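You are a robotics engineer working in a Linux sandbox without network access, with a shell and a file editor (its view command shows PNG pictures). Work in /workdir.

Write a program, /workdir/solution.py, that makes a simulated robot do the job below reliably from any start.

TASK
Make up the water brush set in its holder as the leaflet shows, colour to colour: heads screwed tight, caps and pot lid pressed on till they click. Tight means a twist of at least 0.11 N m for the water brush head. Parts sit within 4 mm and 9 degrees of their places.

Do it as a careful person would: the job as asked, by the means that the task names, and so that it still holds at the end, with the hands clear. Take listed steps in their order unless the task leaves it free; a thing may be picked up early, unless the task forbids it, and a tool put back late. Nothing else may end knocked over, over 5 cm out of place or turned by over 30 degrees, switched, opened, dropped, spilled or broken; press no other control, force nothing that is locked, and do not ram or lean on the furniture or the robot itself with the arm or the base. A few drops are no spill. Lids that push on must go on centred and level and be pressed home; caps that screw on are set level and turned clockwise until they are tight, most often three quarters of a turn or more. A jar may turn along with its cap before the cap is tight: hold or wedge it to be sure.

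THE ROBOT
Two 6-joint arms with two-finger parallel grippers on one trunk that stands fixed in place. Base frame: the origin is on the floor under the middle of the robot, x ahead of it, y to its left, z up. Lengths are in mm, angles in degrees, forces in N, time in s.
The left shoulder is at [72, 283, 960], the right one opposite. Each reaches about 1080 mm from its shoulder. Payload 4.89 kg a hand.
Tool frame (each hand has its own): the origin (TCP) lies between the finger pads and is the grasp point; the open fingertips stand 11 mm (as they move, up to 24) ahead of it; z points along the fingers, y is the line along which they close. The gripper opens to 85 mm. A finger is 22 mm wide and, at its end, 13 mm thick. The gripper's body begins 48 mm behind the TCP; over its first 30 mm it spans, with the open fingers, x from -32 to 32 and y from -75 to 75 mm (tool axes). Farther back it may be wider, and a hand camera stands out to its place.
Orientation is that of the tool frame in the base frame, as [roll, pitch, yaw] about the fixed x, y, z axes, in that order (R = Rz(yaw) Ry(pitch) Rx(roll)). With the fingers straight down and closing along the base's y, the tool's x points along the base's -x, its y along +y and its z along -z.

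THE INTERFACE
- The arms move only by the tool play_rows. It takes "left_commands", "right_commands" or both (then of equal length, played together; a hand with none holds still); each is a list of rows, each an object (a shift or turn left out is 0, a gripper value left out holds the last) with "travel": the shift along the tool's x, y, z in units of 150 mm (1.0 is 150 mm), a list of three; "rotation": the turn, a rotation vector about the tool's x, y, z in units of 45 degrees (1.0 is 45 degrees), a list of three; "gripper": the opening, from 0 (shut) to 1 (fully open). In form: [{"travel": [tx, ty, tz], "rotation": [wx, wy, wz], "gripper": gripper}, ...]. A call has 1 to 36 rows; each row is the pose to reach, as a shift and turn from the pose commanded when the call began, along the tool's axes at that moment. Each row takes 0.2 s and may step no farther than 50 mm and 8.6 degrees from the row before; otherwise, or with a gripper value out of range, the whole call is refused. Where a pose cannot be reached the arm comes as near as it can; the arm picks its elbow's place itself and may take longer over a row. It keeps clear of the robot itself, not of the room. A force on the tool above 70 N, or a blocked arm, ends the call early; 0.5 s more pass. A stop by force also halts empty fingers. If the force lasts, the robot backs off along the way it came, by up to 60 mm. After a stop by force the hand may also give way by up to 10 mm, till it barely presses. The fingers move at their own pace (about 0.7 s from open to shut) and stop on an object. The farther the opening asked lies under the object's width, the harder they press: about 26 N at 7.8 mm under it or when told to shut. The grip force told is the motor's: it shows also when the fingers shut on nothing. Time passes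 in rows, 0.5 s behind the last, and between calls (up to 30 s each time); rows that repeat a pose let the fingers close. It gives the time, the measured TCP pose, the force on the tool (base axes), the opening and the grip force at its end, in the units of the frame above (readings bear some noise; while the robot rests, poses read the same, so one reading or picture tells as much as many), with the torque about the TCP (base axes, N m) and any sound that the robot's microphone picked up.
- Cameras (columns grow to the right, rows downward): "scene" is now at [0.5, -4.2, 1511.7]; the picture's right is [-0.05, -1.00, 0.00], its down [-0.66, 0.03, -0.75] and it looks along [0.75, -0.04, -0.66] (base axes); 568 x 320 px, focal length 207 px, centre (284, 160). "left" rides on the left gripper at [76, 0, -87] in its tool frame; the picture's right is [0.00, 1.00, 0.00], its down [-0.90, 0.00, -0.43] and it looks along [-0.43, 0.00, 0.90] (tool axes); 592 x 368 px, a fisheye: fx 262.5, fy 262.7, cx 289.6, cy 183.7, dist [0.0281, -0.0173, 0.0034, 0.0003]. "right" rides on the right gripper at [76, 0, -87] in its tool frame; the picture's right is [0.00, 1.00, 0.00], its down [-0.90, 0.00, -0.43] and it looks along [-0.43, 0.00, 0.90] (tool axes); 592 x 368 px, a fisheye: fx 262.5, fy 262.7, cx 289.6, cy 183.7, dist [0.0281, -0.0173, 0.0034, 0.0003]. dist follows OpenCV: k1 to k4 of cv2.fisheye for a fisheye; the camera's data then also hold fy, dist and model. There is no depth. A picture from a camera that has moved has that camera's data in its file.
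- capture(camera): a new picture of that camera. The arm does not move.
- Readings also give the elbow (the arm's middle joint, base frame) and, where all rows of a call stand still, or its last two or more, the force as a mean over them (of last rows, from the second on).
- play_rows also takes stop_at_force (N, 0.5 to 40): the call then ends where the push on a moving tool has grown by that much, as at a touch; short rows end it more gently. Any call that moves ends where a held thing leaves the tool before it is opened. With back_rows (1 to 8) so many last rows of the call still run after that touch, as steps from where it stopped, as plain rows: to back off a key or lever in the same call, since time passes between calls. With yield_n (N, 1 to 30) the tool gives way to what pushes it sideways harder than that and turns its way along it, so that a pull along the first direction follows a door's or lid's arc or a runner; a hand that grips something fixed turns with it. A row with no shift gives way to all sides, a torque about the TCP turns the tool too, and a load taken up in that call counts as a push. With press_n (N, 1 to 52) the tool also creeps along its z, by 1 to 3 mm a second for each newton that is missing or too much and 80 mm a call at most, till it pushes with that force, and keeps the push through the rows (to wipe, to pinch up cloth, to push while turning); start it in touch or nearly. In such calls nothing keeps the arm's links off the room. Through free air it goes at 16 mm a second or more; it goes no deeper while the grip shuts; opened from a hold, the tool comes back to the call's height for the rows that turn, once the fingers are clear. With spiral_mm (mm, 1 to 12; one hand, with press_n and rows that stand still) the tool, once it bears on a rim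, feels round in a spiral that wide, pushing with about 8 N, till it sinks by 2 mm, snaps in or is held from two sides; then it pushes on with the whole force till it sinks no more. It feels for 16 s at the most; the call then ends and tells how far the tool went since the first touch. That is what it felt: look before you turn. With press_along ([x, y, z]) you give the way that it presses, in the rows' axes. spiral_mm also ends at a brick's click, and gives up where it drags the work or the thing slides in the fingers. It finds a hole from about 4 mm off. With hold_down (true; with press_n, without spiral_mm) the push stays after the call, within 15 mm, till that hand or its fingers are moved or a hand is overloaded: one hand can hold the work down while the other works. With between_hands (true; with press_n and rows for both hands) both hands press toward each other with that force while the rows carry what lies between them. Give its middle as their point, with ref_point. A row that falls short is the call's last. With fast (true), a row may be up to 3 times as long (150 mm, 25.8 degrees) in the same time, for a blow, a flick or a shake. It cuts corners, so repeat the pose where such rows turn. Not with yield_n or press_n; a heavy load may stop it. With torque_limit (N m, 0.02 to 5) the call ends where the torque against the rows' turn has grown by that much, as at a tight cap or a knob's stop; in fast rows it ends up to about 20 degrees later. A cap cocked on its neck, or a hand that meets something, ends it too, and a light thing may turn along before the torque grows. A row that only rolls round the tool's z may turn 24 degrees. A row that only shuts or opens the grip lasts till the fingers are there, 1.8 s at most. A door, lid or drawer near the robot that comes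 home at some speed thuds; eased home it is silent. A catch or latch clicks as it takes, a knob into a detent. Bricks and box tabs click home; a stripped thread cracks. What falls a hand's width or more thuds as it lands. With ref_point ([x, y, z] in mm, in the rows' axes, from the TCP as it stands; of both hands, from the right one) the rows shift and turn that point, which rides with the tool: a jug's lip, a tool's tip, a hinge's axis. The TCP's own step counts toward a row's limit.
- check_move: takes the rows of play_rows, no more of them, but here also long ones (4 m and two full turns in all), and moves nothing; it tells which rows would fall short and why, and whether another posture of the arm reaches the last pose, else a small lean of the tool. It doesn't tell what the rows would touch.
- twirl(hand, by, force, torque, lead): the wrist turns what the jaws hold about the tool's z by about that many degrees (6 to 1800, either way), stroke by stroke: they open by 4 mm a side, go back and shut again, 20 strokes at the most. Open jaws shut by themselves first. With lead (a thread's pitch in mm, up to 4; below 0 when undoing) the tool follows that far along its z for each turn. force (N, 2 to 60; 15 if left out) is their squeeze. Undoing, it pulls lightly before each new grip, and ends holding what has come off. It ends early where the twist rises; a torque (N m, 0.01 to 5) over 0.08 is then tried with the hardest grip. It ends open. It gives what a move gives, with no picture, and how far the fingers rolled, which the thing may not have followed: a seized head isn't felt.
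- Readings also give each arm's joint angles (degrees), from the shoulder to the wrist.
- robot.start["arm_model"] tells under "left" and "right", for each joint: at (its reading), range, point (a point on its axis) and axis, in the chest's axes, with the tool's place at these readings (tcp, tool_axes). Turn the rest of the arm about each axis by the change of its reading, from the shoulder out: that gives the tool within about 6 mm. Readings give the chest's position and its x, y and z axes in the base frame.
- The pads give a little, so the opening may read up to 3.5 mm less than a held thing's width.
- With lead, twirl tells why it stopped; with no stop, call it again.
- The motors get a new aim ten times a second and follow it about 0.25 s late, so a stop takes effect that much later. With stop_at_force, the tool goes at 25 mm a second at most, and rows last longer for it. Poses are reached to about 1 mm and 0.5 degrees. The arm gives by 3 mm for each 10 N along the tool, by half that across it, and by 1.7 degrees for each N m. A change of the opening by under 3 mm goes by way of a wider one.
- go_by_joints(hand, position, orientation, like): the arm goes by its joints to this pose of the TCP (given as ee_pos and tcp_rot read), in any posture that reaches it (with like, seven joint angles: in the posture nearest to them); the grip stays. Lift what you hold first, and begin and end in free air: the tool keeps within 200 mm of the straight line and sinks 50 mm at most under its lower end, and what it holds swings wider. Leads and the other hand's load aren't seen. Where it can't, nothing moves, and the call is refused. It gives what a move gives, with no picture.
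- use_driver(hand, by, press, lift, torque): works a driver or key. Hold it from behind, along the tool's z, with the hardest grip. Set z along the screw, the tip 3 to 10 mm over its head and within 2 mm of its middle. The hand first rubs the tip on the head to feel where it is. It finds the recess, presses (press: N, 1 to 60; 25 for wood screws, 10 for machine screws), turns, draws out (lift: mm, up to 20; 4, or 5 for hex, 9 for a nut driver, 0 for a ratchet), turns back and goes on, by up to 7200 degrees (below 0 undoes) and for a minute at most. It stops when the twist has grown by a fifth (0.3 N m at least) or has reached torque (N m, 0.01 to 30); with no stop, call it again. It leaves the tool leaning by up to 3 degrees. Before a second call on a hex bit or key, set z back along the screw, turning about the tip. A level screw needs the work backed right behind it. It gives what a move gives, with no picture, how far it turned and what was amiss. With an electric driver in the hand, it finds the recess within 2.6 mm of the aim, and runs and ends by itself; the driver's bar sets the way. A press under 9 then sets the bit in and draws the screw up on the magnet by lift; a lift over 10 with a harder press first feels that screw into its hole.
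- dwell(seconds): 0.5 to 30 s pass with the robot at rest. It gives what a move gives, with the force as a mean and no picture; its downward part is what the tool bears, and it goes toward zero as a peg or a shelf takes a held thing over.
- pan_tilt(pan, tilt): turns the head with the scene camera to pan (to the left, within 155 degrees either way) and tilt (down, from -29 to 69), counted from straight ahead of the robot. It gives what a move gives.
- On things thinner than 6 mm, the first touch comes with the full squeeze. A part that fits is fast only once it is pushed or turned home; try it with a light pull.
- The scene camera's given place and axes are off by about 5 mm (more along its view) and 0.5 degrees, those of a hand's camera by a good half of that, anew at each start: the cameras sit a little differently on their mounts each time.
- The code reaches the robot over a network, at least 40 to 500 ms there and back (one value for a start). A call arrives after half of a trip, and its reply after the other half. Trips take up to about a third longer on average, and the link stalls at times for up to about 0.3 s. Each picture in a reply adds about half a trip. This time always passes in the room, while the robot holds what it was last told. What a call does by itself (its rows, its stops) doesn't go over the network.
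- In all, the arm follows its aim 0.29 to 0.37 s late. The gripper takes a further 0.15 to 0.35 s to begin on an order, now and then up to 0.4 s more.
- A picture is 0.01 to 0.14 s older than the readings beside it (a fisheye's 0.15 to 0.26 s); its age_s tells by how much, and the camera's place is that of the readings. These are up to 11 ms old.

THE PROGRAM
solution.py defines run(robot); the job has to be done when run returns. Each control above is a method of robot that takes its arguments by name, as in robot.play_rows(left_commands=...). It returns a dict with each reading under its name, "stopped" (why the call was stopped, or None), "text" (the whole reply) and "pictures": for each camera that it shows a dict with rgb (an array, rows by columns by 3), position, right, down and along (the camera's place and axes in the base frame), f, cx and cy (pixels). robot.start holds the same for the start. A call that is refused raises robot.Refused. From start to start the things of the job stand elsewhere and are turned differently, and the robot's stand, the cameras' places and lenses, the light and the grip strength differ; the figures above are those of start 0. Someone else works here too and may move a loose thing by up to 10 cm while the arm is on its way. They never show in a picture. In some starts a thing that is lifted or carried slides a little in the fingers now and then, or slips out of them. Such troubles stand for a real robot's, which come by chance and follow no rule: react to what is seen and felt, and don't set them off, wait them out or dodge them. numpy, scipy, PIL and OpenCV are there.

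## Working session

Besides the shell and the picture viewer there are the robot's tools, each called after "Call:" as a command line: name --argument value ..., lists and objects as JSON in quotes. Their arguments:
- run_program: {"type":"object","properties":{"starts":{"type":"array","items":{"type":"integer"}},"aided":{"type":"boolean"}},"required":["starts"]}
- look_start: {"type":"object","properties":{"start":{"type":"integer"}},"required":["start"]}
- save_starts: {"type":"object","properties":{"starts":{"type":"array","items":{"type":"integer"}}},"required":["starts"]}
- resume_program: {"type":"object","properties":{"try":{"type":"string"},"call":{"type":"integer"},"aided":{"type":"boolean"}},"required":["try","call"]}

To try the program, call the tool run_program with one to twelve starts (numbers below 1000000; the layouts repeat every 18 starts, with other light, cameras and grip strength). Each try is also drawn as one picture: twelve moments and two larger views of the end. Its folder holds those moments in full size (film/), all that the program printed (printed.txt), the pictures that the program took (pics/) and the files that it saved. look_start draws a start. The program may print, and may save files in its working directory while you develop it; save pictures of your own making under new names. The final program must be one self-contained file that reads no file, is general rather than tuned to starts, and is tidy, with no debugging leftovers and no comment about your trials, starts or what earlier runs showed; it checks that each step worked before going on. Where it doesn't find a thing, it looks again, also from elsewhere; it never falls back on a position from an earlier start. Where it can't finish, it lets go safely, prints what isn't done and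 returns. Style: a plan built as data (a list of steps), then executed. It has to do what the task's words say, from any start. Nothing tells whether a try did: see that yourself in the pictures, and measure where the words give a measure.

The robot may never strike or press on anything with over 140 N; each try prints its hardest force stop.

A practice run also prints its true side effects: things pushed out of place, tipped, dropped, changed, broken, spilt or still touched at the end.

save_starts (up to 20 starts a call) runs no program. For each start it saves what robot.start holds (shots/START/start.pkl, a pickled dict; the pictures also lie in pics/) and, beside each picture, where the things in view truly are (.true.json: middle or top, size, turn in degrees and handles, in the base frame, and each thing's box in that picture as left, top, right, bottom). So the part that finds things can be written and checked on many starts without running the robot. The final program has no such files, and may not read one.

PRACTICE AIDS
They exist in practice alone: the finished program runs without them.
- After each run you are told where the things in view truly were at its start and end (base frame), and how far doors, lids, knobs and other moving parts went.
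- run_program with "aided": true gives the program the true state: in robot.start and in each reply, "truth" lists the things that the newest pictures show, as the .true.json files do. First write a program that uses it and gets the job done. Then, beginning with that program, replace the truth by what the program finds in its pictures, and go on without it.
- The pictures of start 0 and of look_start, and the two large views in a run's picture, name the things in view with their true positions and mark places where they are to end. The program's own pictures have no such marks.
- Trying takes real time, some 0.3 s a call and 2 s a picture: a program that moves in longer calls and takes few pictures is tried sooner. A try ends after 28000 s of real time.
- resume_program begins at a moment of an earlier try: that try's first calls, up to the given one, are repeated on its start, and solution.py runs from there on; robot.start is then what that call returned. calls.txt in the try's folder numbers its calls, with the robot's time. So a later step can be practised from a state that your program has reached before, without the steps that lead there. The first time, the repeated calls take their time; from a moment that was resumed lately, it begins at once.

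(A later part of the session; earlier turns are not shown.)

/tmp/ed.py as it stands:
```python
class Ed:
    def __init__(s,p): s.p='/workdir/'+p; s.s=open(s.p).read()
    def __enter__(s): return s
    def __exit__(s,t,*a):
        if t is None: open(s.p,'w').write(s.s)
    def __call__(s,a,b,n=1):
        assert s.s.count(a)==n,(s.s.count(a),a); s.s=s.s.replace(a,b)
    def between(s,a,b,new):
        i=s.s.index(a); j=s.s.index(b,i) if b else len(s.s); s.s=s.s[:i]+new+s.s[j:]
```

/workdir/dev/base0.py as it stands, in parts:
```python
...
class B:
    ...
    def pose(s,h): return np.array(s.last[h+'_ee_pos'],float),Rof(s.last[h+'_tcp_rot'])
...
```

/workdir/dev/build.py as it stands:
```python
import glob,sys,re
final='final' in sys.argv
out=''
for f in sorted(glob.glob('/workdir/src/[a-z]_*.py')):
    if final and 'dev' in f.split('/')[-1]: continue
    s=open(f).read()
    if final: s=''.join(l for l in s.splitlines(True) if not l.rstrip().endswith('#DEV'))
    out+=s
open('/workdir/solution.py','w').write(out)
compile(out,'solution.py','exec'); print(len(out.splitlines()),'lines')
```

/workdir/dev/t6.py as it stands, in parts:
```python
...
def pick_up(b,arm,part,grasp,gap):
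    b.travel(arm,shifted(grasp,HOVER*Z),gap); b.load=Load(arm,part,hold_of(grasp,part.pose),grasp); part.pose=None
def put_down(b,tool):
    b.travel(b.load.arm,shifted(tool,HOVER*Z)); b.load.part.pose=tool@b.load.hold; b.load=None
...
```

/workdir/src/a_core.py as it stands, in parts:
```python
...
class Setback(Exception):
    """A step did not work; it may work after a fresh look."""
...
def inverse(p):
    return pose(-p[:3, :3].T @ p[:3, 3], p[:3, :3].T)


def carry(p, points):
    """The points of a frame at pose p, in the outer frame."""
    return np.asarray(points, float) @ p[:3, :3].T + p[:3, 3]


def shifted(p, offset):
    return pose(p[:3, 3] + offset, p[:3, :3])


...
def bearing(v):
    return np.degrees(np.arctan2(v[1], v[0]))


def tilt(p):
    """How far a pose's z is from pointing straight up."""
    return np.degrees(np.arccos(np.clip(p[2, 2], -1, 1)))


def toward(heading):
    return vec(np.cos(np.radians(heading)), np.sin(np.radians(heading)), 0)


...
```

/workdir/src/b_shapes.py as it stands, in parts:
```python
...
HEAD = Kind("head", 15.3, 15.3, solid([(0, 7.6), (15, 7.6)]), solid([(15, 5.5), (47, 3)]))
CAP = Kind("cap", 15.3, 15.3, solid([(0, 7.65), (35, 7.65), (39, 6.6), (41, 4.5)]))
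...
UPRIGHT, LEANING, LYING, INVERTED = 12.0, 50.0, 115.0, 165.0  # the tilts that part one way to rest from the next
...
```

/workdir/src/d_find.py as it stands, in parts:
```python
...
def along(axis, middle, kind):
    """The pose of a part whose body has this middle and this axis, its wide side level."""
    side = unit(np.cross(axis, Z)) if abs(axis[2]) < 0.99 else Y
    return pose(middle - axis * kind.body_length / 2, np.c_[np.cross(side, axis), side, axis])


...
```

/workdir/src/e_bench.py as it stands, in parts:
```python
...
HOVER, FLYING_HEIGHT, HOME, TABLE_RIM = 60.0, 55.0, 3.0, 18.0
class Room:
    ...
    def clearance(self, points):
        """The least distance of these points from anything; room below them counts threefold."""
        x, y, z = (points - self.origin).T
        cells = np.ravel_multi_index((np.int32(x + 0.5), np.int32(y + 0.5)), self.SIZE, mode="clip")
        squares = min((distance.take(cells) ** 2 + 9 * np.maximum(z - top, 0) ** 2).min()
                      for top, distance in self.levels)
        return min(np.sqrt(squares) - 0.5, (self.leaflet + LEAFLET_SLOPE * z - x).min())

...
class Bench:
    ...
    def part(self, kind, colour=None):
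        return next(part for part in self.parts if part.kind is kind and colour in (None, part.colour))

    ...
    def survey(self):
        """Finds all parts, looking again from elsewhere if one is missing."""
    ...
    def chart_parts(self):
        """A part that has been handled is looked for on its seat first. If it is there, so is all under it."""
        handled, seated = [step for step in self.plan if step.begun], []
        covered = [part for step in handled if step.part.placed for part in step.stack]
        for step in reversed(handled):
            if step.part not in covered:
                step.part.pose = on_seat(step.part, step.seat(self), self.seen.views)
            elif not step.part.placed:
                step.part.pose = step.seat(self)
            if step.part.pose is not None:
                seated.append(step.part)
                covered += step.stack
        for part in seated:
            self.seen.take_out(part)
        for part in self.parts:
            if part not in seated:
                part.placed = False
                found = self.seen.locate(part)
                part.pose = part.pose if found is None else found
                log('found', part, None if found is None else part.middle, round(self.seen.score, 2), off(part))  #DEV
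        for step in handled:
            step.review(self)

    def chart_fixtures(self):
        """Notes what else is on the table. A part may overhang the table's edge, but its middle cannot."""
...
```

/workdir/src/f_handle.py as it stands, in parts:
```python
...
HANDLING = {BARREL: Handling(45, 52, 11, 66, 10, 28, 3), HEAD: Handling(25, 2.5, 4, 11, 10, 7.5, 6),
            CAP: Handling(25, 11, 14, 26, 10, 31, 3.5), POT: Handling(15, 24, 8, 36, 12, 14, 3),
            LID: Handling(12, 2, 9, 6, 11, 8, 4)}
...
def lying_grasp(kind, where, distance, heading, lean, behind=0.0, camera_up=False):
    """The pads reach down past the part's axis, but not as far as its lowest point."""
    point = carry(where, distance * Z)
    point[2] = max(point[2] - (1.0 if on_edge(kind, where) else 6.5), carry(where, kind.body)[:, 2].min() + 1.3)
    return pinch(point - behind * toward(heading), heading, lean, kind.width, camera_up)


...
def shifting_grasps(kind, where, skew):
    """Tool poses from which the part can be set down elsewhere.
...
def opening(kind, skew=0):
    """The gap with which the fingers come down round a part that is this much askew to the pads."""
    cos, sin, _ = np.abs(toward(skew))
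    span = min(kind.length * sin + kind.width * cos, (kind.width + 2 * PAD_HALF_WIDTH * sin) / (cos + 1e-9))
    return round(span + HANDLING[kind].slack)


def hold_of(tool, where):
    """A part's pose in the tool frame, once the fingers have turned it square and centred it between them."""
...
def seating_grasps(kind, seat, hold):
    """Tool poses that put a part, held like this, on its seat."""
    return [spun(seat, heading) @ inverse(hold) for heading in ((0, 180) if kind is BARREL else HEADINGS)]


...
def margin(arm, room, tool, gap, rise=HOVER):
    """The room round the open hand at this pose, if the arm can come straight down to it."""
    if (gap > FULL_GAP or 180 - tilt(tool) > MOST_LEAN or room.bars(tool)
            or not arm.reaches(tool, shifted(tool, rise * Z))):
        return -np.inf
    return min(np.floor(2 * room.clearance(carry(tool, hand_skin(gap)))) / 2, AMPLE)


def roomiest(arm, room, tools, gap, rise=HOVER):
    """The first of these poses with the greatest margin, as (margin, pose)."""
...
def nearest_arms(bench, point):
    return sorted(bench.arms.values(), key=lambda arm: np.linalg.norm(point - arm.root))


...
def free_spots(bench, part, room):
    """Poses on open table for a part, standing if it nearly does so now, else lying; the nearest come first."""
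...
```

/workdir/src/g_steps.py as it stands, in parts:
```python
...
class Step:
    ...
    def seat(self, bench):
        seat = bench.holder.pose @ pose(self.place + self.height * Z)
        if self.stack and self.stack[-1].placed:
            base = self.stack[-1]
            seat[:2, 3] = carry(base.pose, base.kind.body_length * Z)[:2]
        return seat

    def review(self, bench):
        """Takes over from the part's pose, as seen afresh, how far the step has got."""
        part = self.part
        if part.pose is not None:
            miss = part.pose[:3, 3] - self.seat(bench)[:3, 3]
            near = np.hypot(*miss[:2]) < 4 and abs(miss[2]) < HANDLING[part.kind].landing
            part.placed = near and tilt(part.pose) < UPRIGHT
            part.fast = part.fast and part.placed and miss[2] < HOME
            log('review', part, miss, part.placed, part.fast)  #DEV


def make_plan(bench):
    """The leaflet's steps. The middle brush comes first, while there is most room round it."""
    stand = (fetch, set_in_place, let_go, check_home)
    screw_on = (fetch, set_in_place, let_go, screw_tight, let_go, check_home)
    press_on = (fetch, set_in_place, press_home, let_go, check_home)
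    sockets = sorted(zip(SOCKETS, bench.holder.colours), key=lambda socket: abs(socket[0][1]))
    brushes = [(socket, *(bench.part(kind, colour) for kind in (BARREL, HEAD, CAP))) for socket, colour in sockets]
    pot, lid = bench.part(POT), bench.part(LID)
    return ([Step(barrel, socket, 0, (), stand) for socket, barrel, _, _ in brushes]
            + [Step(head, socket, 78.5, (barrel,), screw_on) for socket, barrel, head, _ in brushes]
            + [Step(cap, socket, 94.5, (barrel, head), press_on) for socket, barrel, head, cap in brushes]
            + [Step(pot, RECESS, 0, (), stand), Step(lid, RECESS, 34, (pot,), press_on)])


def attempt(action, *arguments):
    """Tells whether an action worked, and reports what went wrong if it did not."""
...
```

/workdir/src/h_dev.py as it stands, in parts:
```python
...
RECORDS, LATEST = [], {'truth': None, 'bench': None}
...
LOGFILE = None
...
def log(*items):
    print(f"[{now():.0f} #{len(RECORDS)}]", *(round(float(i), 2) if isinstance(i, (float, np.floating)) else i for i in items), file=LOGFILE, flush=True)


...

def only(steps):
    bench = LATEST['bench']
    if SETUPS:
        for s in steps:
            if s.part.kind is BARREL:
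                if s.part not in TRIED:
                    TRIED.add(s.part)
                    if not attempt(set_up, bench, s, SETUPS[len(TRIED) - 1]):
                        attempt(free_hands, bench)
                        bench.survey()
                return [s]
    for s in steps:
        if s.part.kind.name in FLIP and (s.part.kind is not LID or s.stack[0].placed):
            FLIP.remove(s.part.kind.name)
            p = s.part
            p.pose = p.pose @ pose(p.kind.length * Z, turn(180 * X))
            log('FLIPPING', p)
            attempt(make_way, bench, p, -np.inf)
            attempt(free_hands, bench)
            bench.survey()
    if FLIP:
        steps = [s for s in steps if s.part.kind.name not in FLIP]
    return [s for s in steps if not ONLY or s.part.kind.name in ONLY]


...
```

```bash
cd /workdir && python - <<'E'
exec(open('/tmp/ed.py').read())
with Ed('src/e_bench.py') as r:
    r("                step.part.pose = step.seat(self)\n","                step.part.pose, step.part.placed = step.seat(self), True\n")
    r("""        for step in handled:
            step.review(self)
""","""        for step in handled:
            if step.part not in covered and step.part.pose is not None:
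                step.review(self)
""")
with Ed('src/g_steps.py') as r:
    r.between("        if part.pose is not None:\n            miss =","\n\ndef make_plan",'''        miss = part.pose[:3, 3] - self.seat(bench)[:3, 3]
        near = np.hypot(*miss[:2]) < 4 and abs(miss[2]) < HANDLING[part.kind].landing
        part.placed = near and tilt(part.pose) < UPRIGHT
        part.fast = part.fast and part.placed and miss[2] < HOME
        log('review', part, miss, part.placed, part.fast)  #DEV
''')
with Ed('src/h_dev.py') as r:
    r("""def only(steps):
    bench = LATEST['bench']
""","""WALLS = False
BLIND = 0.0
WALLED = set()
real_on_seat = on_seat


def on_seat(part, seat, views):
    if len(views) > 1 and random.random() < BLIND:
        log('BLINDED', part)
        return None
    return real_on_seat(part, seat, views)


def hard_pose(bench, part, room):
    for _ in range(200):
        x, y = (-47, random.uniform(-70, 70)) if random.random() < 0.8 else (-10, random.choice((83, -159)))
        angle = random.choice((90, -90)) + random.gauss(0, 14) if x < -20 else random.choice((0, 180)) + random.gauss(0, 10)
        where = along(toward(angle), carry(bench.holder.pose, (x + 6, y, -36 + part.kind.depth / 2)), part.kind)
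        for _ in range(30):
            if room.clearance(carry(where, part.kind.skin)) > 0.6:
                return where
            where = shifted(where, -X if x < -20 else np.sign(y) * Y)


def lay_at_wall(bench, part):
    kind, room = part.kind, bench.room(part)
    if tilt(part.pose) < 20:
        standing = part.pose
        part.pose = along(X, part.middle, kind)
        spots = list(free_spots(bench, part, room))
        part.pose = standing
        for where, arm in product(spots[:300], nearest_arms(bench, part.middle)):
            tool = lying_grasp(kind, where, 20 if kind is HEAD else 26, bearing(-where[:, 2]), 45, camera_up=True)
            if margin(arm, room, tool, 27) > 4 and room.clearance(carry(where, kind.skin)) > 16:
                spare, grasp = roomiest(arm, room, seating_grasps(kind, standing, hold_of(tool, where)), 27)
                if spare > 2:
                    pick_up(bench, arm, part, grasp, 27)
                    put_down(bench, tool)
                    break
        else:
            raise Setback('NO SETUP lay')
        bench.survey()
    if part.pose is None:
        raise Setback('NO SETUP lost')
    for _ in range(25):
        target = hard_pose(bench, part, room)
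        here = part.pose
        for arm, skew in product(nearest_arms(bench, part.middle), (90,)):
            gap = opening(kind, skew)
            for grasp, tool in zip(shifting_grasps(kind, here, skew), shifting_grasps(kind, target, skew)):
                if margin(arm, room, grasp, gap) > 2.5 and margin(arm, room, tool, gap) > 0.4:
                    log('SETUP wall', part, carry(inverse(bench.holder.pose), carry(target, kind.body_length / 2 * Z)), round(bearing(target[:, 2])), 'lean', round(180 - tilt(tool)))
                    pick_up(bench, arm, part, grasp, gap)
                    put_down(bench, tool)
                    return
    raise Setback('NO SETUP wall')


def only(steps):
    bench = LATEST['bench']
    if WALLS and steps:
        s = steps[0]
        if s.part.kind in (HEAD, CAP) and s.part not in WALLED and s.part.pose is not None:
            WALLED.add(s.part)
            attempt(lay_at_wall, bench, s.part)
            attempt(free_hands, bench)
            bench.survey()
            log('SET UP', s.part, None if s.part.pose is None else (carry(inverse(bench.holder.pose), s.part.middle), round(bearing(s.part.pose[:, 2]))))
        for i, s in enumerate(steps):
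            if i and s.part.kind in (HEAD, CAP) and s.part not in WALLED:
                return steps[:i]
""")
    r("WALLS = False","WALLS = True")
    r("BLIND = 0.0","BLIND = 0.1")
E
python dev/build.py; timeout 300 python dev/t6.py 1 9 | cut -c1-150 | head -30
```

```text
1908 lines
===== 1 [941. -20. 776.]
fetch * -inf None None ; shift * left skew 0 margin 9.0 9.0 from [806.62  45.45 745.98] to [777.89  39.28 745.98] -45 ; fetch * 9.0 left -45 ; | seat 
fetch * -inf None None ; shift * left skew 0 margin 9.0 9.0 from [849.63  95.88 745.98] to [853.01  99.14 745.98] -105 ; fetch * 9.0 left -105 ; | sea
fetch * -inf None None ; shift * left skew 0 margin 9.0 9.0 from [918.88 151.39 745.98] to [913.07 129.02 745.98] -75 ; fetch * 9.0 left -75 ; | seat 
fetch * 9.0 left 0 ; | seat 9.0 0 ; | stroke right 70 -20 | green head 13 878
fetch * 9.0 right 0 ; | seat 6.0 60 ; | stroke left -20 -70 | blue head 50 1000
fetch * 9.0 right 0 ; | seat 9.0 30 ; | stroke right 80 20 | red head 27 915
fetch * 9.0 right 0 ; | seat 9.0 0 | green cap 21 926
fetch * 9.0 right 0 ; | seat 7.5 -10 | blue cap 22 926
fetch * 9.0 right 0 ; | seat 9.0 20 | red cap 24 926
fetch * 9.0 right 0 ; | seat 9.0 20 | white pot 19 925
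fetch * 9.0 right 20 ; | seat 9.0 20 | yellow lid 14 844
time 10
===== 9 [891. -20. 776.]
fetch * -inf None None ; shift * left skew 0 margin 9.0 9.0 from [728.13  33.46 745.79] to [786.88 133.34 745.79] -120 ; fetch * 9.0 left -120 ; | sea
fetch * -inf None None ; shift * left skew 0 margin 9.0 9.0 from [728.65  77.47 745.79] to [741.93  58.31 745.79] 0 ; fetch * 9.0 left 0 ; | seat 5.0 
fetch * -inf None None ; shift * left skew 0 margin 9.0 9.0 from [858.9  107.42 745.79] to [861.89 118.39 745.79] -45 ; fetch * 9.0 left -45 ; | seat 
fetch * 9.0 left 0 ; | seat 9.0 0 ; | stroke right 70 -20 | green head 23 878
fetch * 9.0 right 0 ; | seat 9.0 -30 ; | stroke left -20 -100 | blue head 51 1000
fetch * 5.5 right 0 ; | seat 9.0 30 ; | stroke right 105 20 | red head 19 915
fetch * 9.0 right 0 ; | seat 9.0 0 | green cap 22 926
fetch * 9.0 left -56 ; | seat 9.0 -10 | blue cap 71 1000
fetch * 9.0 right -2 ; | seat 9.0 10 | red cap 77 1000
fetch * 9.0 right 0 ; | seat 9.0 20 | white pot 20 923
fetch * 9.0 right 10 ; | seat 9.0 20 | yellow lid 13 843
time 12
```

```bash
cd /workdir && python - <<'E'
exec(open('/tmp/ed.py').read())
with Ed('src/h_dev.py') as r:
    r("""    global LOGFILE
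""","""    global LOGFILE, CHANCE, WALLS, BLIND
    if 'truth' not in bench.robot.start:
        CHANCE, WALLS, BLIND = 0, False, 0
""")
E
python dev/build.py
```

```text
1910 lines
```

Call:
run_program --starts '[1,5,13,24]' --aided true

```text
start 1: the program ran to its end; ended at 3725 s after 1465 calls; force stops 0; side effects: none; picture: runs/031_start1/film.png
truly, at the start (base frame, mm): water brush barrel middle [853.0, 96.0, 746.0], turned -81.0 degrees; water brush barrel middle [810.0, 46.0, 746.0], turned -85.0 degrees; water brush barrel middle [922.0, 151.0, 746.0], turned -100.0 degrees; water pot middle [795.0, -223.0, 761.0], turned -89.0 degrees; water brush head middle [742.0, -234.0, 763.0], turned 127.0 degrees; water brush cap middle [735.0, -44.0, 760.0], turned -152.0 degrees; water brush head middle [874.0, 8.0, 763.0], turned -23.0 degrees; water brush cap middle [835.0, -153.0, 760.0], turned -105.0 degrees; water brush head middle [729.0, -111.0, 762.0], turned -110.0 degrees; water brush cap middle [749.0, -163.0, 760.0], turned -9.0 degrees; water pot lid middle [899.0, -229.0, 746.0], turned 4.0 degrees; thin brush middle [862.0, 233.0, 755.0], turned -90.0 degrees; thick brush middle [862.0, 260.0, 757.0], turned -90.0 degrees; thick brush middle [862.0, 289.0, 757.0], turned -90.0 degrees; notched board middle [847.0, 305.0, 748.0], turned -90.0 degrees; thin brush middle [862.0, 320.0, 755.0], turned -90.0 degrees
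truly, at the end (base frame, mm): water brush barrel middle [941.0, 25.0, 791.0], turned -94.0 degrees; water brush barrel middle [941.0, -20.0, 791.0], turned -94.0 degrees; water brush barrel middle [941.0, -65.0, 791.0], turned -93.0 degrees; water pot middle [940.0, -130.0, 783.0], turned -69.0 degrees; water brush head middle [941.0, 25.0, 850.0], turned 127.0 degrees; water brush cap middle [941.0, 25.0, 863.0], turned -166.0 degrees; water brush head middle [941.0, -20.0, 850.0], turned -73.0 degrees; water brush cap middle [941.0, -20.0, 863.0], turned -22.0 degrees; water brush head middle [941.0, -65.0, 849.0], turned -63.0 degrees; water brush cap middle [941.0, -65.0, 863.0], turned 40.0 degrees; water pot lid middle [940.0, -130.0, 802.0], turned 3.0 degrees; brass knob middle [772.0, 485.0, 750.0], turned -90.0 degrees; thick brush middle [862.0, 376.0, 757.0], turned -90.0 degrees; thin brush middle [862.0, 349.0, 755.0], turned -90.0 degrees; thin brush middle [862.0, 320.0, 755.0], turned -90.0 degrees; notched board middle [847.0, 305.0, 748.0], turned -90.0 degrees
Setback: the green barrel is not as it was taken.
Setback: the green head came down on something.
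The green head is tight at 0.16 N m.
Setback: NO SETUP wall.
The blue head is tight at 0.22 N m.
Setback: the red head came down on something.
The red head is tight at 0.18 N m.
Setback: the green cap is not in the fingers.
Setback: the green cap is not in the fingers.
The green cap has clicked.
The blue cap has clicked.
Setback: the left arm stopped in row 4 (left hand): the held thing left the tool; the commanded pose is now the measured one.
The red cap has clicked.
The yellow lid has clicked.
The water brush set is made up.

start 5: the program ran to its end; ended at 3110 s after 1199 calls; force stops 0; side effects: none; picture: runs/031_start5/film.png
truly, at the start (base frame, mm): water brush barrel middle [687.0, 50.0, 746.0], turned -94.0 degrees; water brush barrel middle [750.0, -12.0, 746.0], turned -91.0 degrees; water brush barrel middle [808.0, 112.0, 746.0], turned -89.0 degrees; water pot middle [682.0, -264.0, 761.0], turned 162.0 degrees; water brush head middle [765.0, -57.0, 763.0], turned -29.0 degrees; water brush cap middle [663.0, -24.0, 760.0], turned 10.0 degrees; water brush head middle [787.0, -302.0, 763.0], turned -13.0 degrees; water brush cap middle [642.0, -203.0, 760.0], turned 98.0 degrees; water brush head middle [738.0, 99.0, 762.0], turned 86.0 degrees; water brush cap middle [693.0, 109.0, 760.0], turned 54.0 degrees; water pot lid middle [840.0, -289.0, 746.0], turned 90.0 degrees; peg board middle [712.0, -115.0, 747.0], turned -90.0 degrees; thick brush middle [762.0, 210.0, 757.0], turned -90.0 degrees; thick brush middle [762.0, 239.0, 757.0], turned -90.0 degrees; thin brush middle [762.0, 183.0, 755.0], turned -90.0 degrees; notched board middle [747.0, 255.0, 748.0], turned -90.0 degrees
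truly, at the end (base frame, mm): water brush barrel middle [841.0, -25.0, 791.0], turned -95.0 degrees; water brush barrel middle [841.0, -70.0, 791.0], turned -94.0 degrees; water brush barrel middle [841.0, -115.0, 791.0], turned -90.0 degrees; water pot middle [682.0, -264.0, 761.0], turned 162.0 degrees; water brush head middle [841.0, -25.0, 850.0], turned -64.0 degrees; water brush cap middle [663.0, -24.0, 760.0], turned 10.0 degrees; water brush head middle [841.0, -70.0, 850.0], turned -37.0 degrees; water brush cap middle [642.0, -203.0, 760.0], turned 98.0 degrees; water brush head middle [755.0, 164.0, 747.0], turned 74.0 degrees; water brush cap middle [693.0, 109.0, 760.0], turned 54.0 degrees; water pot lid middle [840.0, -289.0, 746.0], turned 90.0 degrees; brass knob middle [672.0, 435.0, 750.0], turned -90.0 degrees; spacer sleeve middle [732.0, 545.0, 760.0], turned -90.0 degrees; thick brush middle [762.0, 326.0, 757.0], turned -90.0 degrees; thin brush middle [762.0, 299.0, 755.0], turned -90.0 degrees; thin brush middle [762.0, 270.0, 755.0], turned -90.0 degrees
Setback: the right arm stopped in row 1 (right hand): the held thing left the tool; the commanded pose is now the measured one.
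Setback: the green head came down on something.
Setback: the green head does not find its seat.
The green head is tight at 0.14 N m.
Setback: the blue head is not seen where it was.
The blue head is tight at 0.19 N m.
Setback: the left arm stopped in row 1 (left hand): the held thing left the tool; the commanded pose is now the measured one.
Setback: the left arm stopped in row 2 (left hand): the held thing left the tool; the commanded pose is now the measured one.
Setback: there was no way to take the red head.
Setback: there was no way to take the red barrel.
Setback: there was no way to take the red head.
Setback: there was no way to take the red head.
Setback: there was no way to take the red head.
Setback: there was no way to take the red head.
Setback: there was no way to take the red head.
Setback: there was no way to take the red head.
Not done: red head, green cap, blue cap, red cap, white pot, yellow lid.

start 13: the program ran to its end; ended at 3119 s after 1231 calls; force stops 0; side effects: none; picture: runs/031_start13/film.png
truly, at the start (base frame, mm): water brush barrel middle [750.0, 105.0, 746.0], turned -91.0 degrees; water brush barrel middle [756.0, 15.0, 746.0], turned -128.0 degrees; water brush barrel middle [780.0, 165.0, 746.0], turned -93.0 degrees; water pot middle [694.0, -245.0, 761.0], turned 23.0 degrees; water brush head middle [687.0, 222.0, 763.0], turned 75.0 degrees; water brush cap middle [841.0, -7.0, 760.0], turned 70.0 degrees; water brush head middle [831.0, -223.0, 763.0], turned 22.0 degrees; water brush cap middle [871.0, -252.0, 760.0], turned -47.0 degrees; water brush head middle [691.0, 47.0, 762.0], turned -72.0 degrees; water brush cap middle [794.0, -189.0, 748.0], turned 10.0 degrees; water pot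 lid middle [772.0, -239.0, 746.0], turned -86.0 degrees; thick brush middle [812.0, 260.0, 757.0], turned -90.0 degrees; thin brush middle [812.0, 233.0, 755.0], turned -90.0 degrees; thick brush middle [812.0, 289.0, 757.0], turned -90.0 degrees; peg board middle [777.0, -107.0, 747.0], turned -72.0 degrees; thin brush middle [812.0, 320.0, 755.0], turned -90.0 degrees
truly, at the end (base frame, mm): water brush barrel middle [891.0, 25.0, 791.0], turned -92.0 degrees; water brush barrel middle [891.0, -20.0, 791.0], turned -94.0 degrees; water brush barrel middle [891.0, -65.0, 791.0], turned -94.0 degrees; water pot middle [890.0, -130.0, 783.0], turned 43.0 degrees; water brush head middle [891.0, 25.0, 850.0], turned 52.0 degrees; water brush cap middle [891.0, 25.0, 863.0], turned 55.0 degrees; water brush head middle [891.0, -20.0, 850.0], turned 59.0 degrees; water brush cap middle [891.0, -20.0, 863.0], turned -24.0 degrees; water brush head middle [891.0, -65.0, 849.0], turned -59.0 degrees; water brush cap middle [891.0, -65.0, 863.0], turned 32.0 degrees; water pot lid middle [890.0, -130.0, 802.0], turned -56.0 degrees; brass knob middle [722.0, 485.0, 750.0], turned -90.0 degrees; thick brush middle [812.0, 376.0, 757.0], turned -90.0 degrees; thin brush middle [812.0, 349.0, 755.0], turned -90.0 degrees; thin brush middle [812.0, 320.0, 755.0], turned -90.0 degrees; notched board middle [797.0, 305.0, 748.0], turned -90.0 degrees
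Setback: the right arm stopped in row 2 (right hand): the held thing left the tool; the commanded pose is now the measured one.
Setback: the green head came down on something.
The green head is tight at 0.16 N m.
Setback: the blue head is not seen where it was.
The blue head is tight at 0.18 N m.
The red head is tight at 0.20 N m.
The green cap has clicked.
The blue cap has clicked.
Setback: NO SETUP wall.
The red cap has clicked.
The yellow lid has clicked.
The water brush set is made up.

start 24: the program ran to its end; ended at 4256 s after 1740 calls; force stops 0; side effects: none; picture: runs/031_start24/film.png
truly, at the start (base frame, mm): water brush barrel middle [853.0, 179.0, 746.0], turned -87.0 degrees; water brush barrel middle [760.0, 41.0, 746.0], turned -94.0 degrees; water brush barrel middle [866.0, 119.0, 746.0], turned -84.0 degrees; water pot middle [697.0, -183.0, 761.0], turned 90.0 degrees; water brush head middle [731.0, 120.0, 763.0], turned 131.0 degrees; water brush cap middle [785.0, 135.0, 760.0], turned -64.0 degrees; water brush head middle [766.0, -82.0, 771.0], turned -22.0 degrees; water brush cap middle [724.0, -260.0, 760.0], turned -111.0 degrees; water brush head middle [809.0, 27.0, 762.0], turned -36.0 degrees; water brush cap middle [774.0, 96.0, 760.0], turned 71.0 degrees; water pot lid middle [808.0, -208.0, 746.0], turned -124.0 degrees; thick brush middle [812.0, 376.0, 757.0], turned -90.0 degrees; thin brush middle [812.0, 349.0, 755.0], turned -90.0 degrees; thin brush middle [812.0, 320.0, 755.0], turned -90.0 degrees; thick brush middle [812.0, 289.0, 757.0], turned -90.0 degrees; notched board middle [797.0, 305.0, 748.0], turned -90.0 degrees
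truly, at the end (base frame, mm): water brush barrel middle [891.0, 25.0, 791.0], turned -91.0 degrees; water brush barrel middle [891.0, -20.0, 791.0], turned -94.0 degrees; water brush barrel middle [891.0, -65.0, 791.0], turned -93.0 degrees; water pot middle [890.0, -129.0, 783.0], turned 98.0 degrees; water brush head middle [891.0, 25.0, 850.0], turned 143.0 degrees; water brush cap middle [891.0, 25.0, 863.0], turned 15.0 degrees; water brush head middle [891.0, -20.0, 850.0], turned -67.0 degrees; water brush cap middle [891.0, -20.0, 863.0], turned -157.0 degrees; water brush head middle [891.0, -65.0, 849.0], turned 150.0 degrees; water brush cap middle [891.0, -65.0, 863.0], turned 78.0 degrees; water pot lid middle [890.0, -129.0, 802.0], turned 137.0 degrees; brass knob middle [722.0, 485.0, 750.0], turned -90.0 degrees; thick brush middle [812.0, 376.0, 757.0], turned -90.0 degrees; thin brush middle [812.0, 349.0, 755.0], turned -90.0 degrees; thin brush middle [812.0, 320.0, 755.0], turned -90.0 degrees; notched board middle [797.0, 305.0, 748.0], turned -90.0 degrees
Setback: the green head came down on something.
Setback: the green head is not seen where it was.
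The green head is tight at 0.14 N m.
The blue head is tight at 0.19 N m.
The red head is tight at 0.18 N m.
Setback: something is in the way of the green cap.
Setback: the green cap is not in the fingers.
The green cap has clicked.
Setback: the left arm stopped in row 10 (left hand): the held thing left the tool; the commanded pose is now the measured one.
The blue cap has clicked.
Setback: the blue cap is nowhere to be seen.
The red cap has clicked.
The yellow lid has clicked.
The water brush set is made up.
```

```bash
cd /workdir && cp dev/validated_028.py solution.py && for s in 1 5 13 24; do python dev/brief.py "031_start$s\$" 'SETBACK|SET ?UP|shift|drag|BLIND|EXCEPTION|gripped|put down|DONE' 2>/dev/null | cut -c1-165 > /tmp/b$s.txt; wc -l /tmp/b$s.txt; done; cat dev/brief.py; grep -E 'SETBACK|SET ?UP|shift|drag|BLIND|EXCEPTION|gripped|put down|DONE' runs/031_start5/log.txt | cut -c1-165
```

```text
0 /tmp/b1.txt
0 /tmp/b5.txt
0 /tmp/b13.txt
0 /tmp/b24.txt
import sys,re,glob
pat=sys.argv[1]; keys=sys.argv[2] if len(sys.argv)>2 else 'SETBACK|poke|twist|in hand 1'
for f in sorted(glob.glob(f'/workdir/runs/{pat}/log.txt')):
    print('=====',f.split('/')[-2])
    for l in open(f):
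        if re.search(keys,l): print(l.rstrip()[:170])
[71 #12] shift green barrel right skew 0 margin 9.0 5.0 from [746.6 -11.9 746. ] to [765.3  45.5 746. ] 60
[95 #13] gripped green barrel right 17.5 40.0
[108 #13] put down green barrel height 0.3
[136 #14] gripped green barrel left 16.9 39.9
[163 #16] DONE green barrel
[163 #16] shift blue barrel left skew 0 margin 9.0 9.0 from [683.   49.8 746. ] to [690.3  45.4 746. ] 0
[176 #17] gripped blue barrel left 17.2 39.6
[191 #17] put down blue barrel height 0.5
[210 #18] gripped blue barrel left 17.1 40.0
[249 #20] DONE blue barrel
[249 #20] shift red barrel left skew 0 margin 9.0 9.0 from [804.3 111.8 746. ] to [810.3  90.5 746. ] -75
[266 #21] gripped red barrel left 17.2 39.7
[279 #21] put down red barrel height -0.48
[293 #22] gripped red barrel left 16.7 39.8
[321 #24] DONE red barrel
[413 #36] gripped green head right 15.0 40.3
[427 #36] put down green head height 0.52
[496 #47] SETUP wall green head [ -4.  105.  -28.4] -180 lean 0
[516 #48] SETBACK the right arm stopped in row 1 (right hand): the held thing left the tool; the commanded pose is now the measured one 
[525 #48] put down green head height 10.5
[529 #48] SETBACK the green head came down on something 
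[591 #59] SET UP green head (array([ -71.1, -229.9,  -28.3]), -126)
[614 #60] gripped green head right 15.5 39.8
[813 #61] SETBACK the green head does not find its seat 
[827 #61] put down green head height -1.4
[922 #73] gripped green head right 15.6 39.8
[1083 #75] gripped green head right 15.8 40.0
[1292 #76] DONE green head
[1378 #88] gripped blue head right 15.2 39.5
[1393 #88] put down blue head height -1.28
[1462 #99] SETUP wall blue head [-48.  -68.4 -28.4] 88 lean 0
[1484 #100] gripped blue head right 47.1 39.4
[1495 #100] put down blue head height 0.03
[1561 #111] SET UP blue head (array([-49.4, -66.8, -28.3]), 87)
[1561 #111] shift blue head right skew 90 margin 3.5 9.0 from [ 791.2 -136.9  747.6] to [ 750.5 -239.5  747.6] -75
[1588 #112] gripped blue head right 16.5 39.7
[1598 #112] put down blue head height 3.64
[1608 #113] SETBACK the blue head is not seen where it was 
[1697 #125] gripped blue head right 15.4 40.4
[1739 #127] gripped blue head left 15.7 39.9
[1946 #128] DONE blue head
[2034 #140] gripped red head left 14.7 39.2
[2038 #140] SETBACK the left arm stopped in row 1 (left hand): the held thing left the tool; the commanded pose is now the measured one 
[2110 #151] SET UP red head (array([-75.5, 213.2, -28.4]), 147)
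[2110 #151] shift red head left skew -20 margin 4.5 9.0 from [764.8 143.  747.6] to [765.3  90.5 747.6] -105
[2133 #152] SETBACK the left arm stopped in row 2 (left hand): the held thing left the tool; the commanded pose is now the measured one 
[2206 #163] BLINDED red head
[2206 #163] SETBACK there was no way to take the red head 
[2302 #174] BLINDED blue head
[2302 #174] BLINDED green head
[2375 #185] BLINDED green head
[2445 #196] BLINDED red barrel
[2445 #196] SETBACK there was no way to take the red barrel 
[2519 #207] SETBACK there was no way to take the red head 
[2616 #218] SETBACK there was no way to take the red head 
[2713 #229] SETBACK there was no way to take the red head 
[2810 #240] SETBACK there was no way to take the red head 
[2907 #251] SETBACK there was no way to take the red head 
[3004 #262] SETBACK there was no way to take the red head 
```

```bash
cd /workdir && for s in 1 13 24; do echo "=== $s"; grep -E 'SETBACK|SET ?UP|shift|drag|EXCEPTION|gripped|put down|DONE|blocked' runs/031_start$s/log.txt | grep -v barrel | cut -c1-150; done; grep -c EXCEPTION runs/031_*/log.txt; grep -c BLINDED runs/031_*/log.txt
```

```text
=== 1
[465 #49] gripped green head left 15.4 37.1
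[478 #49] put down green head height -0.08
[548 #60] SETUP wall green head [-50.   34.7 -28.4] 79 lean 15
[564 #61] gripped green head left 16.4 38.0
[571 #61] put down green head height 42.2
[575 #61] SETBACK the green head came down on something 
[639 #72] SET UP green head (array([-91.8,  96.7, -27. ]), 27)
[639 #72] shift green head left skew 0 margin 9.0 9.0 from [848.9  76.8 748.9] to [852.8  84.  747.5] -105
[656 #73] gripped green head left 15.5 37.6
[667 #73] put down green head height 1.38
[681 #74] gripped green head left 15.4 37.5
[718 #76] gripped green head right 15.3 37.2
[897 #77] DONE green head
[980 #89] gripped blue head right 15.0 37.8
[994 #89] put down blue head height 0.32
[1061 #100] SETBACK NO SETUP wall 
[1129 #111] SET UP blue head (array([-193.9, -194.8,  -28.3]), 165)
[1129 #111] shift blue head right skew 0 margin 5.5 9.0 from [ 746.7 -214.7  747.5] to [747.8   9.1 747.5] -75
[1154 #112] gripped blue head right 15.6 37.7
[1166 #112] put down blue head height -0.39
[1188 #113] gripped blue head left 15.5 37.7
[1222 #115] gripped blue head left 15.6 38.0
[1445 #116] DONE blue head
[1533 #128] gripped red head right 15.2 38.3
[1548 #128] put down red head height 0.12
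[1684 #150] SETUP wall red head [-48.  -28.9 -28.4] -95 lean 0
[1704 #151] gripped red head right 45.3 37.8
[1716 #151] put down red head height 1.53
[1779 #162] SET UP red head (array([-49.1, -30.4, -28.4]), -97)
[1779 #162] shift red head right skew 90 margin 4.5 9.0 from [891.5 -50.3 747.5] to [867.8  39.  747.5] 45
[1803 #163] gripped red head right 16.2 37.4
[1813 #163] put down red head height 10.44
[1817 #163] SETBACK the red head came down on something 
[1902 #175] gripped red head right 15.6 38.3
[1935 #177] gripped red head right 15.6 37.6
[2140 #178] DONE red head
[2222 #190] gripped green cap right 15.9 37.5
[2236 #190] put down green cap height -0.03
[2437 #223] SETUP wall green cap [-48.   67.6 -28.4] 84 lean 15
[2460 #224] gripped green cap right 40.8 37.6
[2471 #224] put down green cap height -0.45
[2535 #235] SET UP green cap (array([-47.2,  67.9, -28.4]), 84)
[2535 #235] shift green cap left skew 0 margin 3.0 9.0 from [893.4  47.9 747.5] to [867.8  54.  747.5] -75
[2553 #236] gripped green cap left 0.0 28.2
[2553 #236] SETBACK the green cap is not in the fingers 
[2623 #247] shift green cap left skew 20 margin 5.0 9.0 from [892.8  47.  747.5] to [867.8  54.  747.5] -75
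[2645 #248] gripped green cap left 0.0 28.5
[2645 #248] SETBACK the green cap is not in the fingers 
[2714 #259] shift green cap left skew 90 margin 9.0 9.0 from [892.2  46.8 747.5] to [867.8  54.  747.5] -75
[2733 #260] gripped green cap left 40.9 37.3
[2745 #260] put down green cap height -0.99
[2763 #261] gripped green cap left 15.1 37.7
[2799 #263] DONE green cap
[2884 #275] gripped blue cap left 15.3 37.4
[2897 #275] put down blue cap height 0.37
[2966 #286] SETUP wall blue cap [-49.   26.8 -28.4] 95 lean 15
[2984 #287] gripped blue cap left 41.1 38.4
[2995 #287] put down blue cap height -0.05
[3064 #298] SET UP blue cap (array([-49.3,  27. , -28.4]), 95)
[3064 #298] shift blue cap left skew 90 margin 3.5 9.0 from [891.4   7.1 747.5] to [867.8  39.  747.5] -60
[3084 #299] gripped blue cap left 41.0 37.4
[3094 #299] put down blue cap height -0.61
[3111 #300] gripped blue cap left 15.3 37.7
[3146 #302] DONE blue cap
[3231 #314] gripped red cap right 15.6 37.9
[3244 #314] put down red cap height 0.37
[3309 #325] SETUP wall red cap [-49.   64.  -28.4] -99 lean 15
[3332 #326] gripped red cap right 41.1 37.6
[3346 #326] put down red cap height -0.15
[3410 #337] SET UP red cap (array([-49.8,  64.3, -28.4]), -100)
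[3410 #337] shift red cap left skew 20 margin 6.0 9.0 from [890.9  44.4 747.5] to [852.8  54.  747.5] -105
[3427 #338] gripped red cap left 11.7 37.9
[3428 #338] SETBACK the left arm stopped in row 4 (left hand): the held thing left the tool; the commanded pose is now the measured one 
[3496 #349] shift red cap left skew 90 margin 7.5 9.0 from [893.6  39.  747.5] to [867.8  39.  747.5] 45
[3514 #350] gripped red cap left 41.3 37.6
[3525 #350] put down red cap height -0.71
[3543 #351] gripped red cap left 15.5 37.8
[3579 #353] DONE red cap
[3597 #354] gripped white pot right 43.9 37.5
[3618 #356] DONE white pot
[3632 #357] gripped yellow lid right 50.8 37.2
[3659 #359] DONE yellow lid
=== 13
[368 #36] gripped green head right 14.9 38.8
[382 #36] put down green head height -0.55
[448 #47] SETUP wall green head [-68.    3.7 -28.4] 81 lean 0
[470 #48] SETBACK the right arm stopped in row 2 (right hand): the held thing left the tool; the commanded pose is now the measured one 
[478 #48] put down green head height 9.1
[481 #48] SETBACK the green head came down on something 
[540 #59] SET UP green head (array([ -64.7, -223.6,  -26.5]), -134)
[563 #60] gripped green head right 15.3 38.5
[607 #62] gripped green head right 15.5 38.7
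[762 #63] DONE green head
[837 #75] gripped blue head left 15.1 39.3
[851 #75] put down blue head height -0.45
[920 #86] SETUP wall blue head [ -4.  107.  -28.4] -159 lean 0
[937 #87] gripped blue head left 46.9 39.0
[949 #87] put down blue head height -0.34
[1016 #98] SET UP blue head (array([ -5. , 107.6, -28.4]), -159)
[1016 #98] shift blue head left skew 90 margin 9.0 9.0 from [885.7  87.6 747.6] to [869.5 111.  747.6] -30
[1033 #99] gripped blue head left 31.5 37.7
[1044 #99] put down blue head height 0.34
[1059 #100] SETBACK the blue head is not seen where it was 
[1215 #123] gripped blue head right 15.1 39.1
[1251 #125] gripped blue head left 15.7 38.4
[1445 #126] DONE blue head
[1526 #138] gripped red head left 15.3 38.7
[1539 #138] put down red head height -0.15
[1674 #160] SETUP wall red head [ -4.  105.  -28.4] 173 lean 0
[1695 #161] gripped red head left 45.2 39.2
[1710 #161] put down red head height -0.54
[1777 #172] SET UP red head (array([ -6.1, 105.1, -28.4]), 173)
[1777 #172] shift red head left skew -20 margin 1.5 9.0 from [884.6  85.1 747.6] to [869.5  96.  747.6] -75
[1794 #173] gripped red head left 14.5 38.7
[1806 #173] put down red head height 0.48
[1823 #174] gripped red head left 15.3 39.0
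[1866 #176] gripped red head right 15.6 39.4
[2051 #177] DONE red head
[2134 #189] gripped green cap right 15.8 39.3
[2148 #189] put down green cap height -0.6
[2280 #211] SETUP wall green cap [-53.   55.9 -28.4] 68 lean 15
[2300 #212] gripped green cap right 40.9 38.1
[2311 #212] put down green cap height 0.19
[2373 #223] SET UP green cap (array([-53.5,  56.2, -28.4]), 69)
[2373 #223] shift green cap left skew 90 margin 5.5 9.0 from [837.2  36.2 747.6] to [809.5  36.  747.6] -75
[2394 #224] gripped green cap left 40.9 38.6
[2405 #224] put down green cap height -0.91
[2420 #225] gripped green cap left 15.5 39.0
[2454 #227] DONE green cap
[2539 #239] gripped blue cap right 15.2 39.0
[2553 #239] put down blue cap height -0.3
[2618 #250] SETUP wall blue cap [-48.   -8.7 -28.4] 88 lean 15
[2639 #251] gripped blue cap right 41.0 38.9
[2650 #251] put down blue cap height -0.21
[2712 #262] SET UP blue cap (array([-48.1,  -8.1, -28.4]), 87)
[2712 #262] shift blue cap right skew 90 margin 3.5 9.0 from [842.6 -28.1 747.6] to [809.4  -9.  747.6] -60
[2739 #263] gripped blue cap right 40.8 38.1
[2749 #263] put down blue cap height 0.53
[2766 #264] gripped blue cap right 15.8 39.0
[2802 #266] DONE blue cap
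[2861 #277] SETBACK NO SETUP wall 
[2927 #288] SET UP red cap (array([ -96.1, -169.1,  -28.3]), -77)
[2951 #289] gripped red cap right 15.6 38.6
[2984 #291] DONE red cap
[2996 #292] gripped white pot right 42.8 38.6
[3017 #294] DONE white pot
[3030 #295] gripped yellow lid right 50.8 39.0
[3055 #297] DONE yellow lid
=== 24
[339 #36] gripped green head right 14.7 31.4
[352 #36] put down green head height -0.8
[416 #47] SETUP wall green head [-48.   45.6 -28.4] 87 lean 0
[436 #48] gripped green head right 16.3 31.5
[447 #48] put down green head height 10.31
[450 #48] SETBACK the green head came down on something 
[570 #70] SET UP green head (array([-46.8,  60.9, -27. ]), 87)
[570 #70] shift red head left skew 0 margin 7.5 9.0 from [808.9  26.8 747.7] to [789.6  28.2 747.7] -180
[588 #71] gripped red head left 15.4 31.7
[599 #71] put down red head height -0.34
[602 #71] shift green head left skew 90 margin 4.5 9.0 from [843.9  40.8 749.2] to [849.7 118.1 747.8] -90
[621 #72] gripped green head left 17.0 31.6
[631 #72] put down green head height 0.56
[640 #73] SETBACK the green head is not seen where it was 
[718 #85] gripped green head left 15.8 31.7
[750 #87] gripped green head right 15.6 31.8
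[925 #88] DONE green head
[1000 #100] gripped blue head left 14.6 31.9
[1012 #100] put down blue head height 0.1
[1077 #111] SETUP wall blue head [  -4.  -181.   -28.3] -179 lean 15
[1099 #112] gripped blue head right 47.5 31.2
[1110 #112] put down blue head height -0.52
[1171 #123] SET UP blue head (array([  -3.8, -180.9,  -28.3]), -179)
[1171 #123] shift yellow lid right skew 0 margin 9.0 9.0 from [ 804.4 -208.4  745.7] to [ 789.3 -226.8  745.7] -180
[1194 #124] gripped yellow lid right 50.8 32.2
[1206 #124] put down yellow lid height 0.19
[1210 #124] shift blue head right skew 90 margin 2.5 9.0 from [ 886.7 -201.   747.8] to [ 879.3 -226.9  747.8] 30
[1230 #125] gripped blue head right 47.2 31.5
[1240 #125] put down blue head height 0.51
[1261 #126] gripped blue head right 15.2 30.9
[1296 #128] gripped blue head left 15.8 31.8
[1467 #129] DONE blue head
[1616 #152] gripped red head right 14.9 32.0
[1629 #152] put down red head height 0.5
[1693 #163] SETUP wall red head [  -4.  -181.   -28.3] 175 lean 0
[1713 #164] gripped red head right 45.2 31.7
[1724 #164] put down red head height -0.59
[1785 #175] SET UP red head (array([  -5.2, -179.2,  -28.3]), 173)
[1785 #175] shift red head right skew 90 margin 7.5 9.0 from [ 885.3 -199.3  747.8] to [ 864.3 -226.9  747.8] 30
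[1806 #176] gripped red head right 45.2 31.5
[1816 #176] put down red head height -0.62
[1837 #177] gripped red head right 15.5 31.4
[1878 #179] gripped red head right 15.7 31.7
[2046 #180] DONE red head
[2123 #192] gripped green cap right 15.5 31.5
[2136 #192] put down green cap height 1.45
[2262 #214] SETUP wall green cap [-49.   54.9 -28.4] 86 lean 15
[2284 #215] gripped green cap right 41.4 31.8
[2298 #215] put down green cap height -0.17
[2483 #248] SET UP green cap (array([-49.8,  55.6, -28.4]), 86)
[2483 #248] shift green cap left skew 90 margin 5.5 9.0 from [841.   35.5 747.8] to [804.6  58.2 747.8] 60
[2497 #249] blocked at [ 1.  -1.8  7.8] [0.3, 0.4, 0.0] [-0.04, -0.1, -0.01]
[2497 #249] SETBACK something is in the way of the green cap 
[2560 #260] shift green cap left skew 20 margin 3.5 9.0 from [841.   35.5 747.8] to [819.6  58.2 747.8] 45
[2579 #261] gripped green cap left 0.1 21.5
[2579 #261] SETBACK the green cap is not in the fingers 
[2706 #283] shift green cap left skew 90 margin 3.5 9.0 from [838.9  32.9 747.8] to [774.6  43.2 747.8] 0
[2726 #284] gripped green cap left 41.1 31.8
[2738 #284] put down green cap height -0.17
[2762 #285] gripped green cap left 15.2 31.9
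[2792 #287] DONE green cap
[2873 #299] gripped blue cap left 15.4 31.7
[2887 #299] put down blue cap height 0.85
[2952 #310] SETUP wall blue cap [-49.   55.7 -28.4] -96 lean 15
[2972 #311] gripped blue cap left 41.0 32.0
[2985 #311] put down blue cap height 1.23
[3113 #333] SET UP blue cap (array([-49.4,  55.5, -28.4]), -96)
[3113 #333] shift blue cap left skew 90 margin 7.5 9.0 from [841.4  35.4 747.8] to [819.6  43.2 747.8] 45
[3133 #334] gripped blue cap left 41.3 31.7
[3138 #334] SETBACK the left arm stopped in row 10 (left hand): the held thing left the tool; the commanded pose is now the measured one 
[3265 #356] shift blue cap left skew 0 margin 9.0 9.0 from [864.5 134.5 747.8] to [864.7 133.1 747.8] -75
[3284 #357] gripped blue cap left 15.8 32.0
[3297 #357] put down blue cap height 0.93
[3317 #358] gripped blue cap left 14.7 32.1
[3348 #360] DONE blue cap
[3533 #393] SETBACK the blue cap is nowhere to be seen 
[3676 #416] gripped red cap left 14.5 31.9
[3688 #416] put down red cap height 0.25
[3752 #427] SETUP wall red cap [-48.   62.5 -28.4] -89 lean 25
[3768 #428] gripped red cap left 40.6 31.4
[3783 #428] put down red cap height 0.27
[3976 #461] SET UP red cap (array([-48.9,  61.3, -28.4]), -89)
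[3976 #461] shift red cap left skew 0 margin 4.0 9.0 from [841.8  41.2 747.8] to [804.6  58.2 747.8] 0
[3993 #462] gripped red cap left 14.7 31.6
[4005 #462] put down red cap height -0.84
[4017 #463] gripped red cap left 15.0 32.0
[4051 #465] DONE red cap
[4069 #466] gripped white pot right 44.3 32.2
[4098 #468] DONE white pot
[4108 #469] gripped yellow lid right 50.8 31.6
[4131 #471] DONE yellow lid
runs/031_start1/log.txt:0
runs/031_start13/log.txt:0
runs/031_start24/log.txt:0
runs/031_start5/log.txt:0
runs/031_start1/log.txt:5
runs/031_start13/log.txt:3
runs/031_start24/log.txt:21
runs/031_start5/log.txt:5
```

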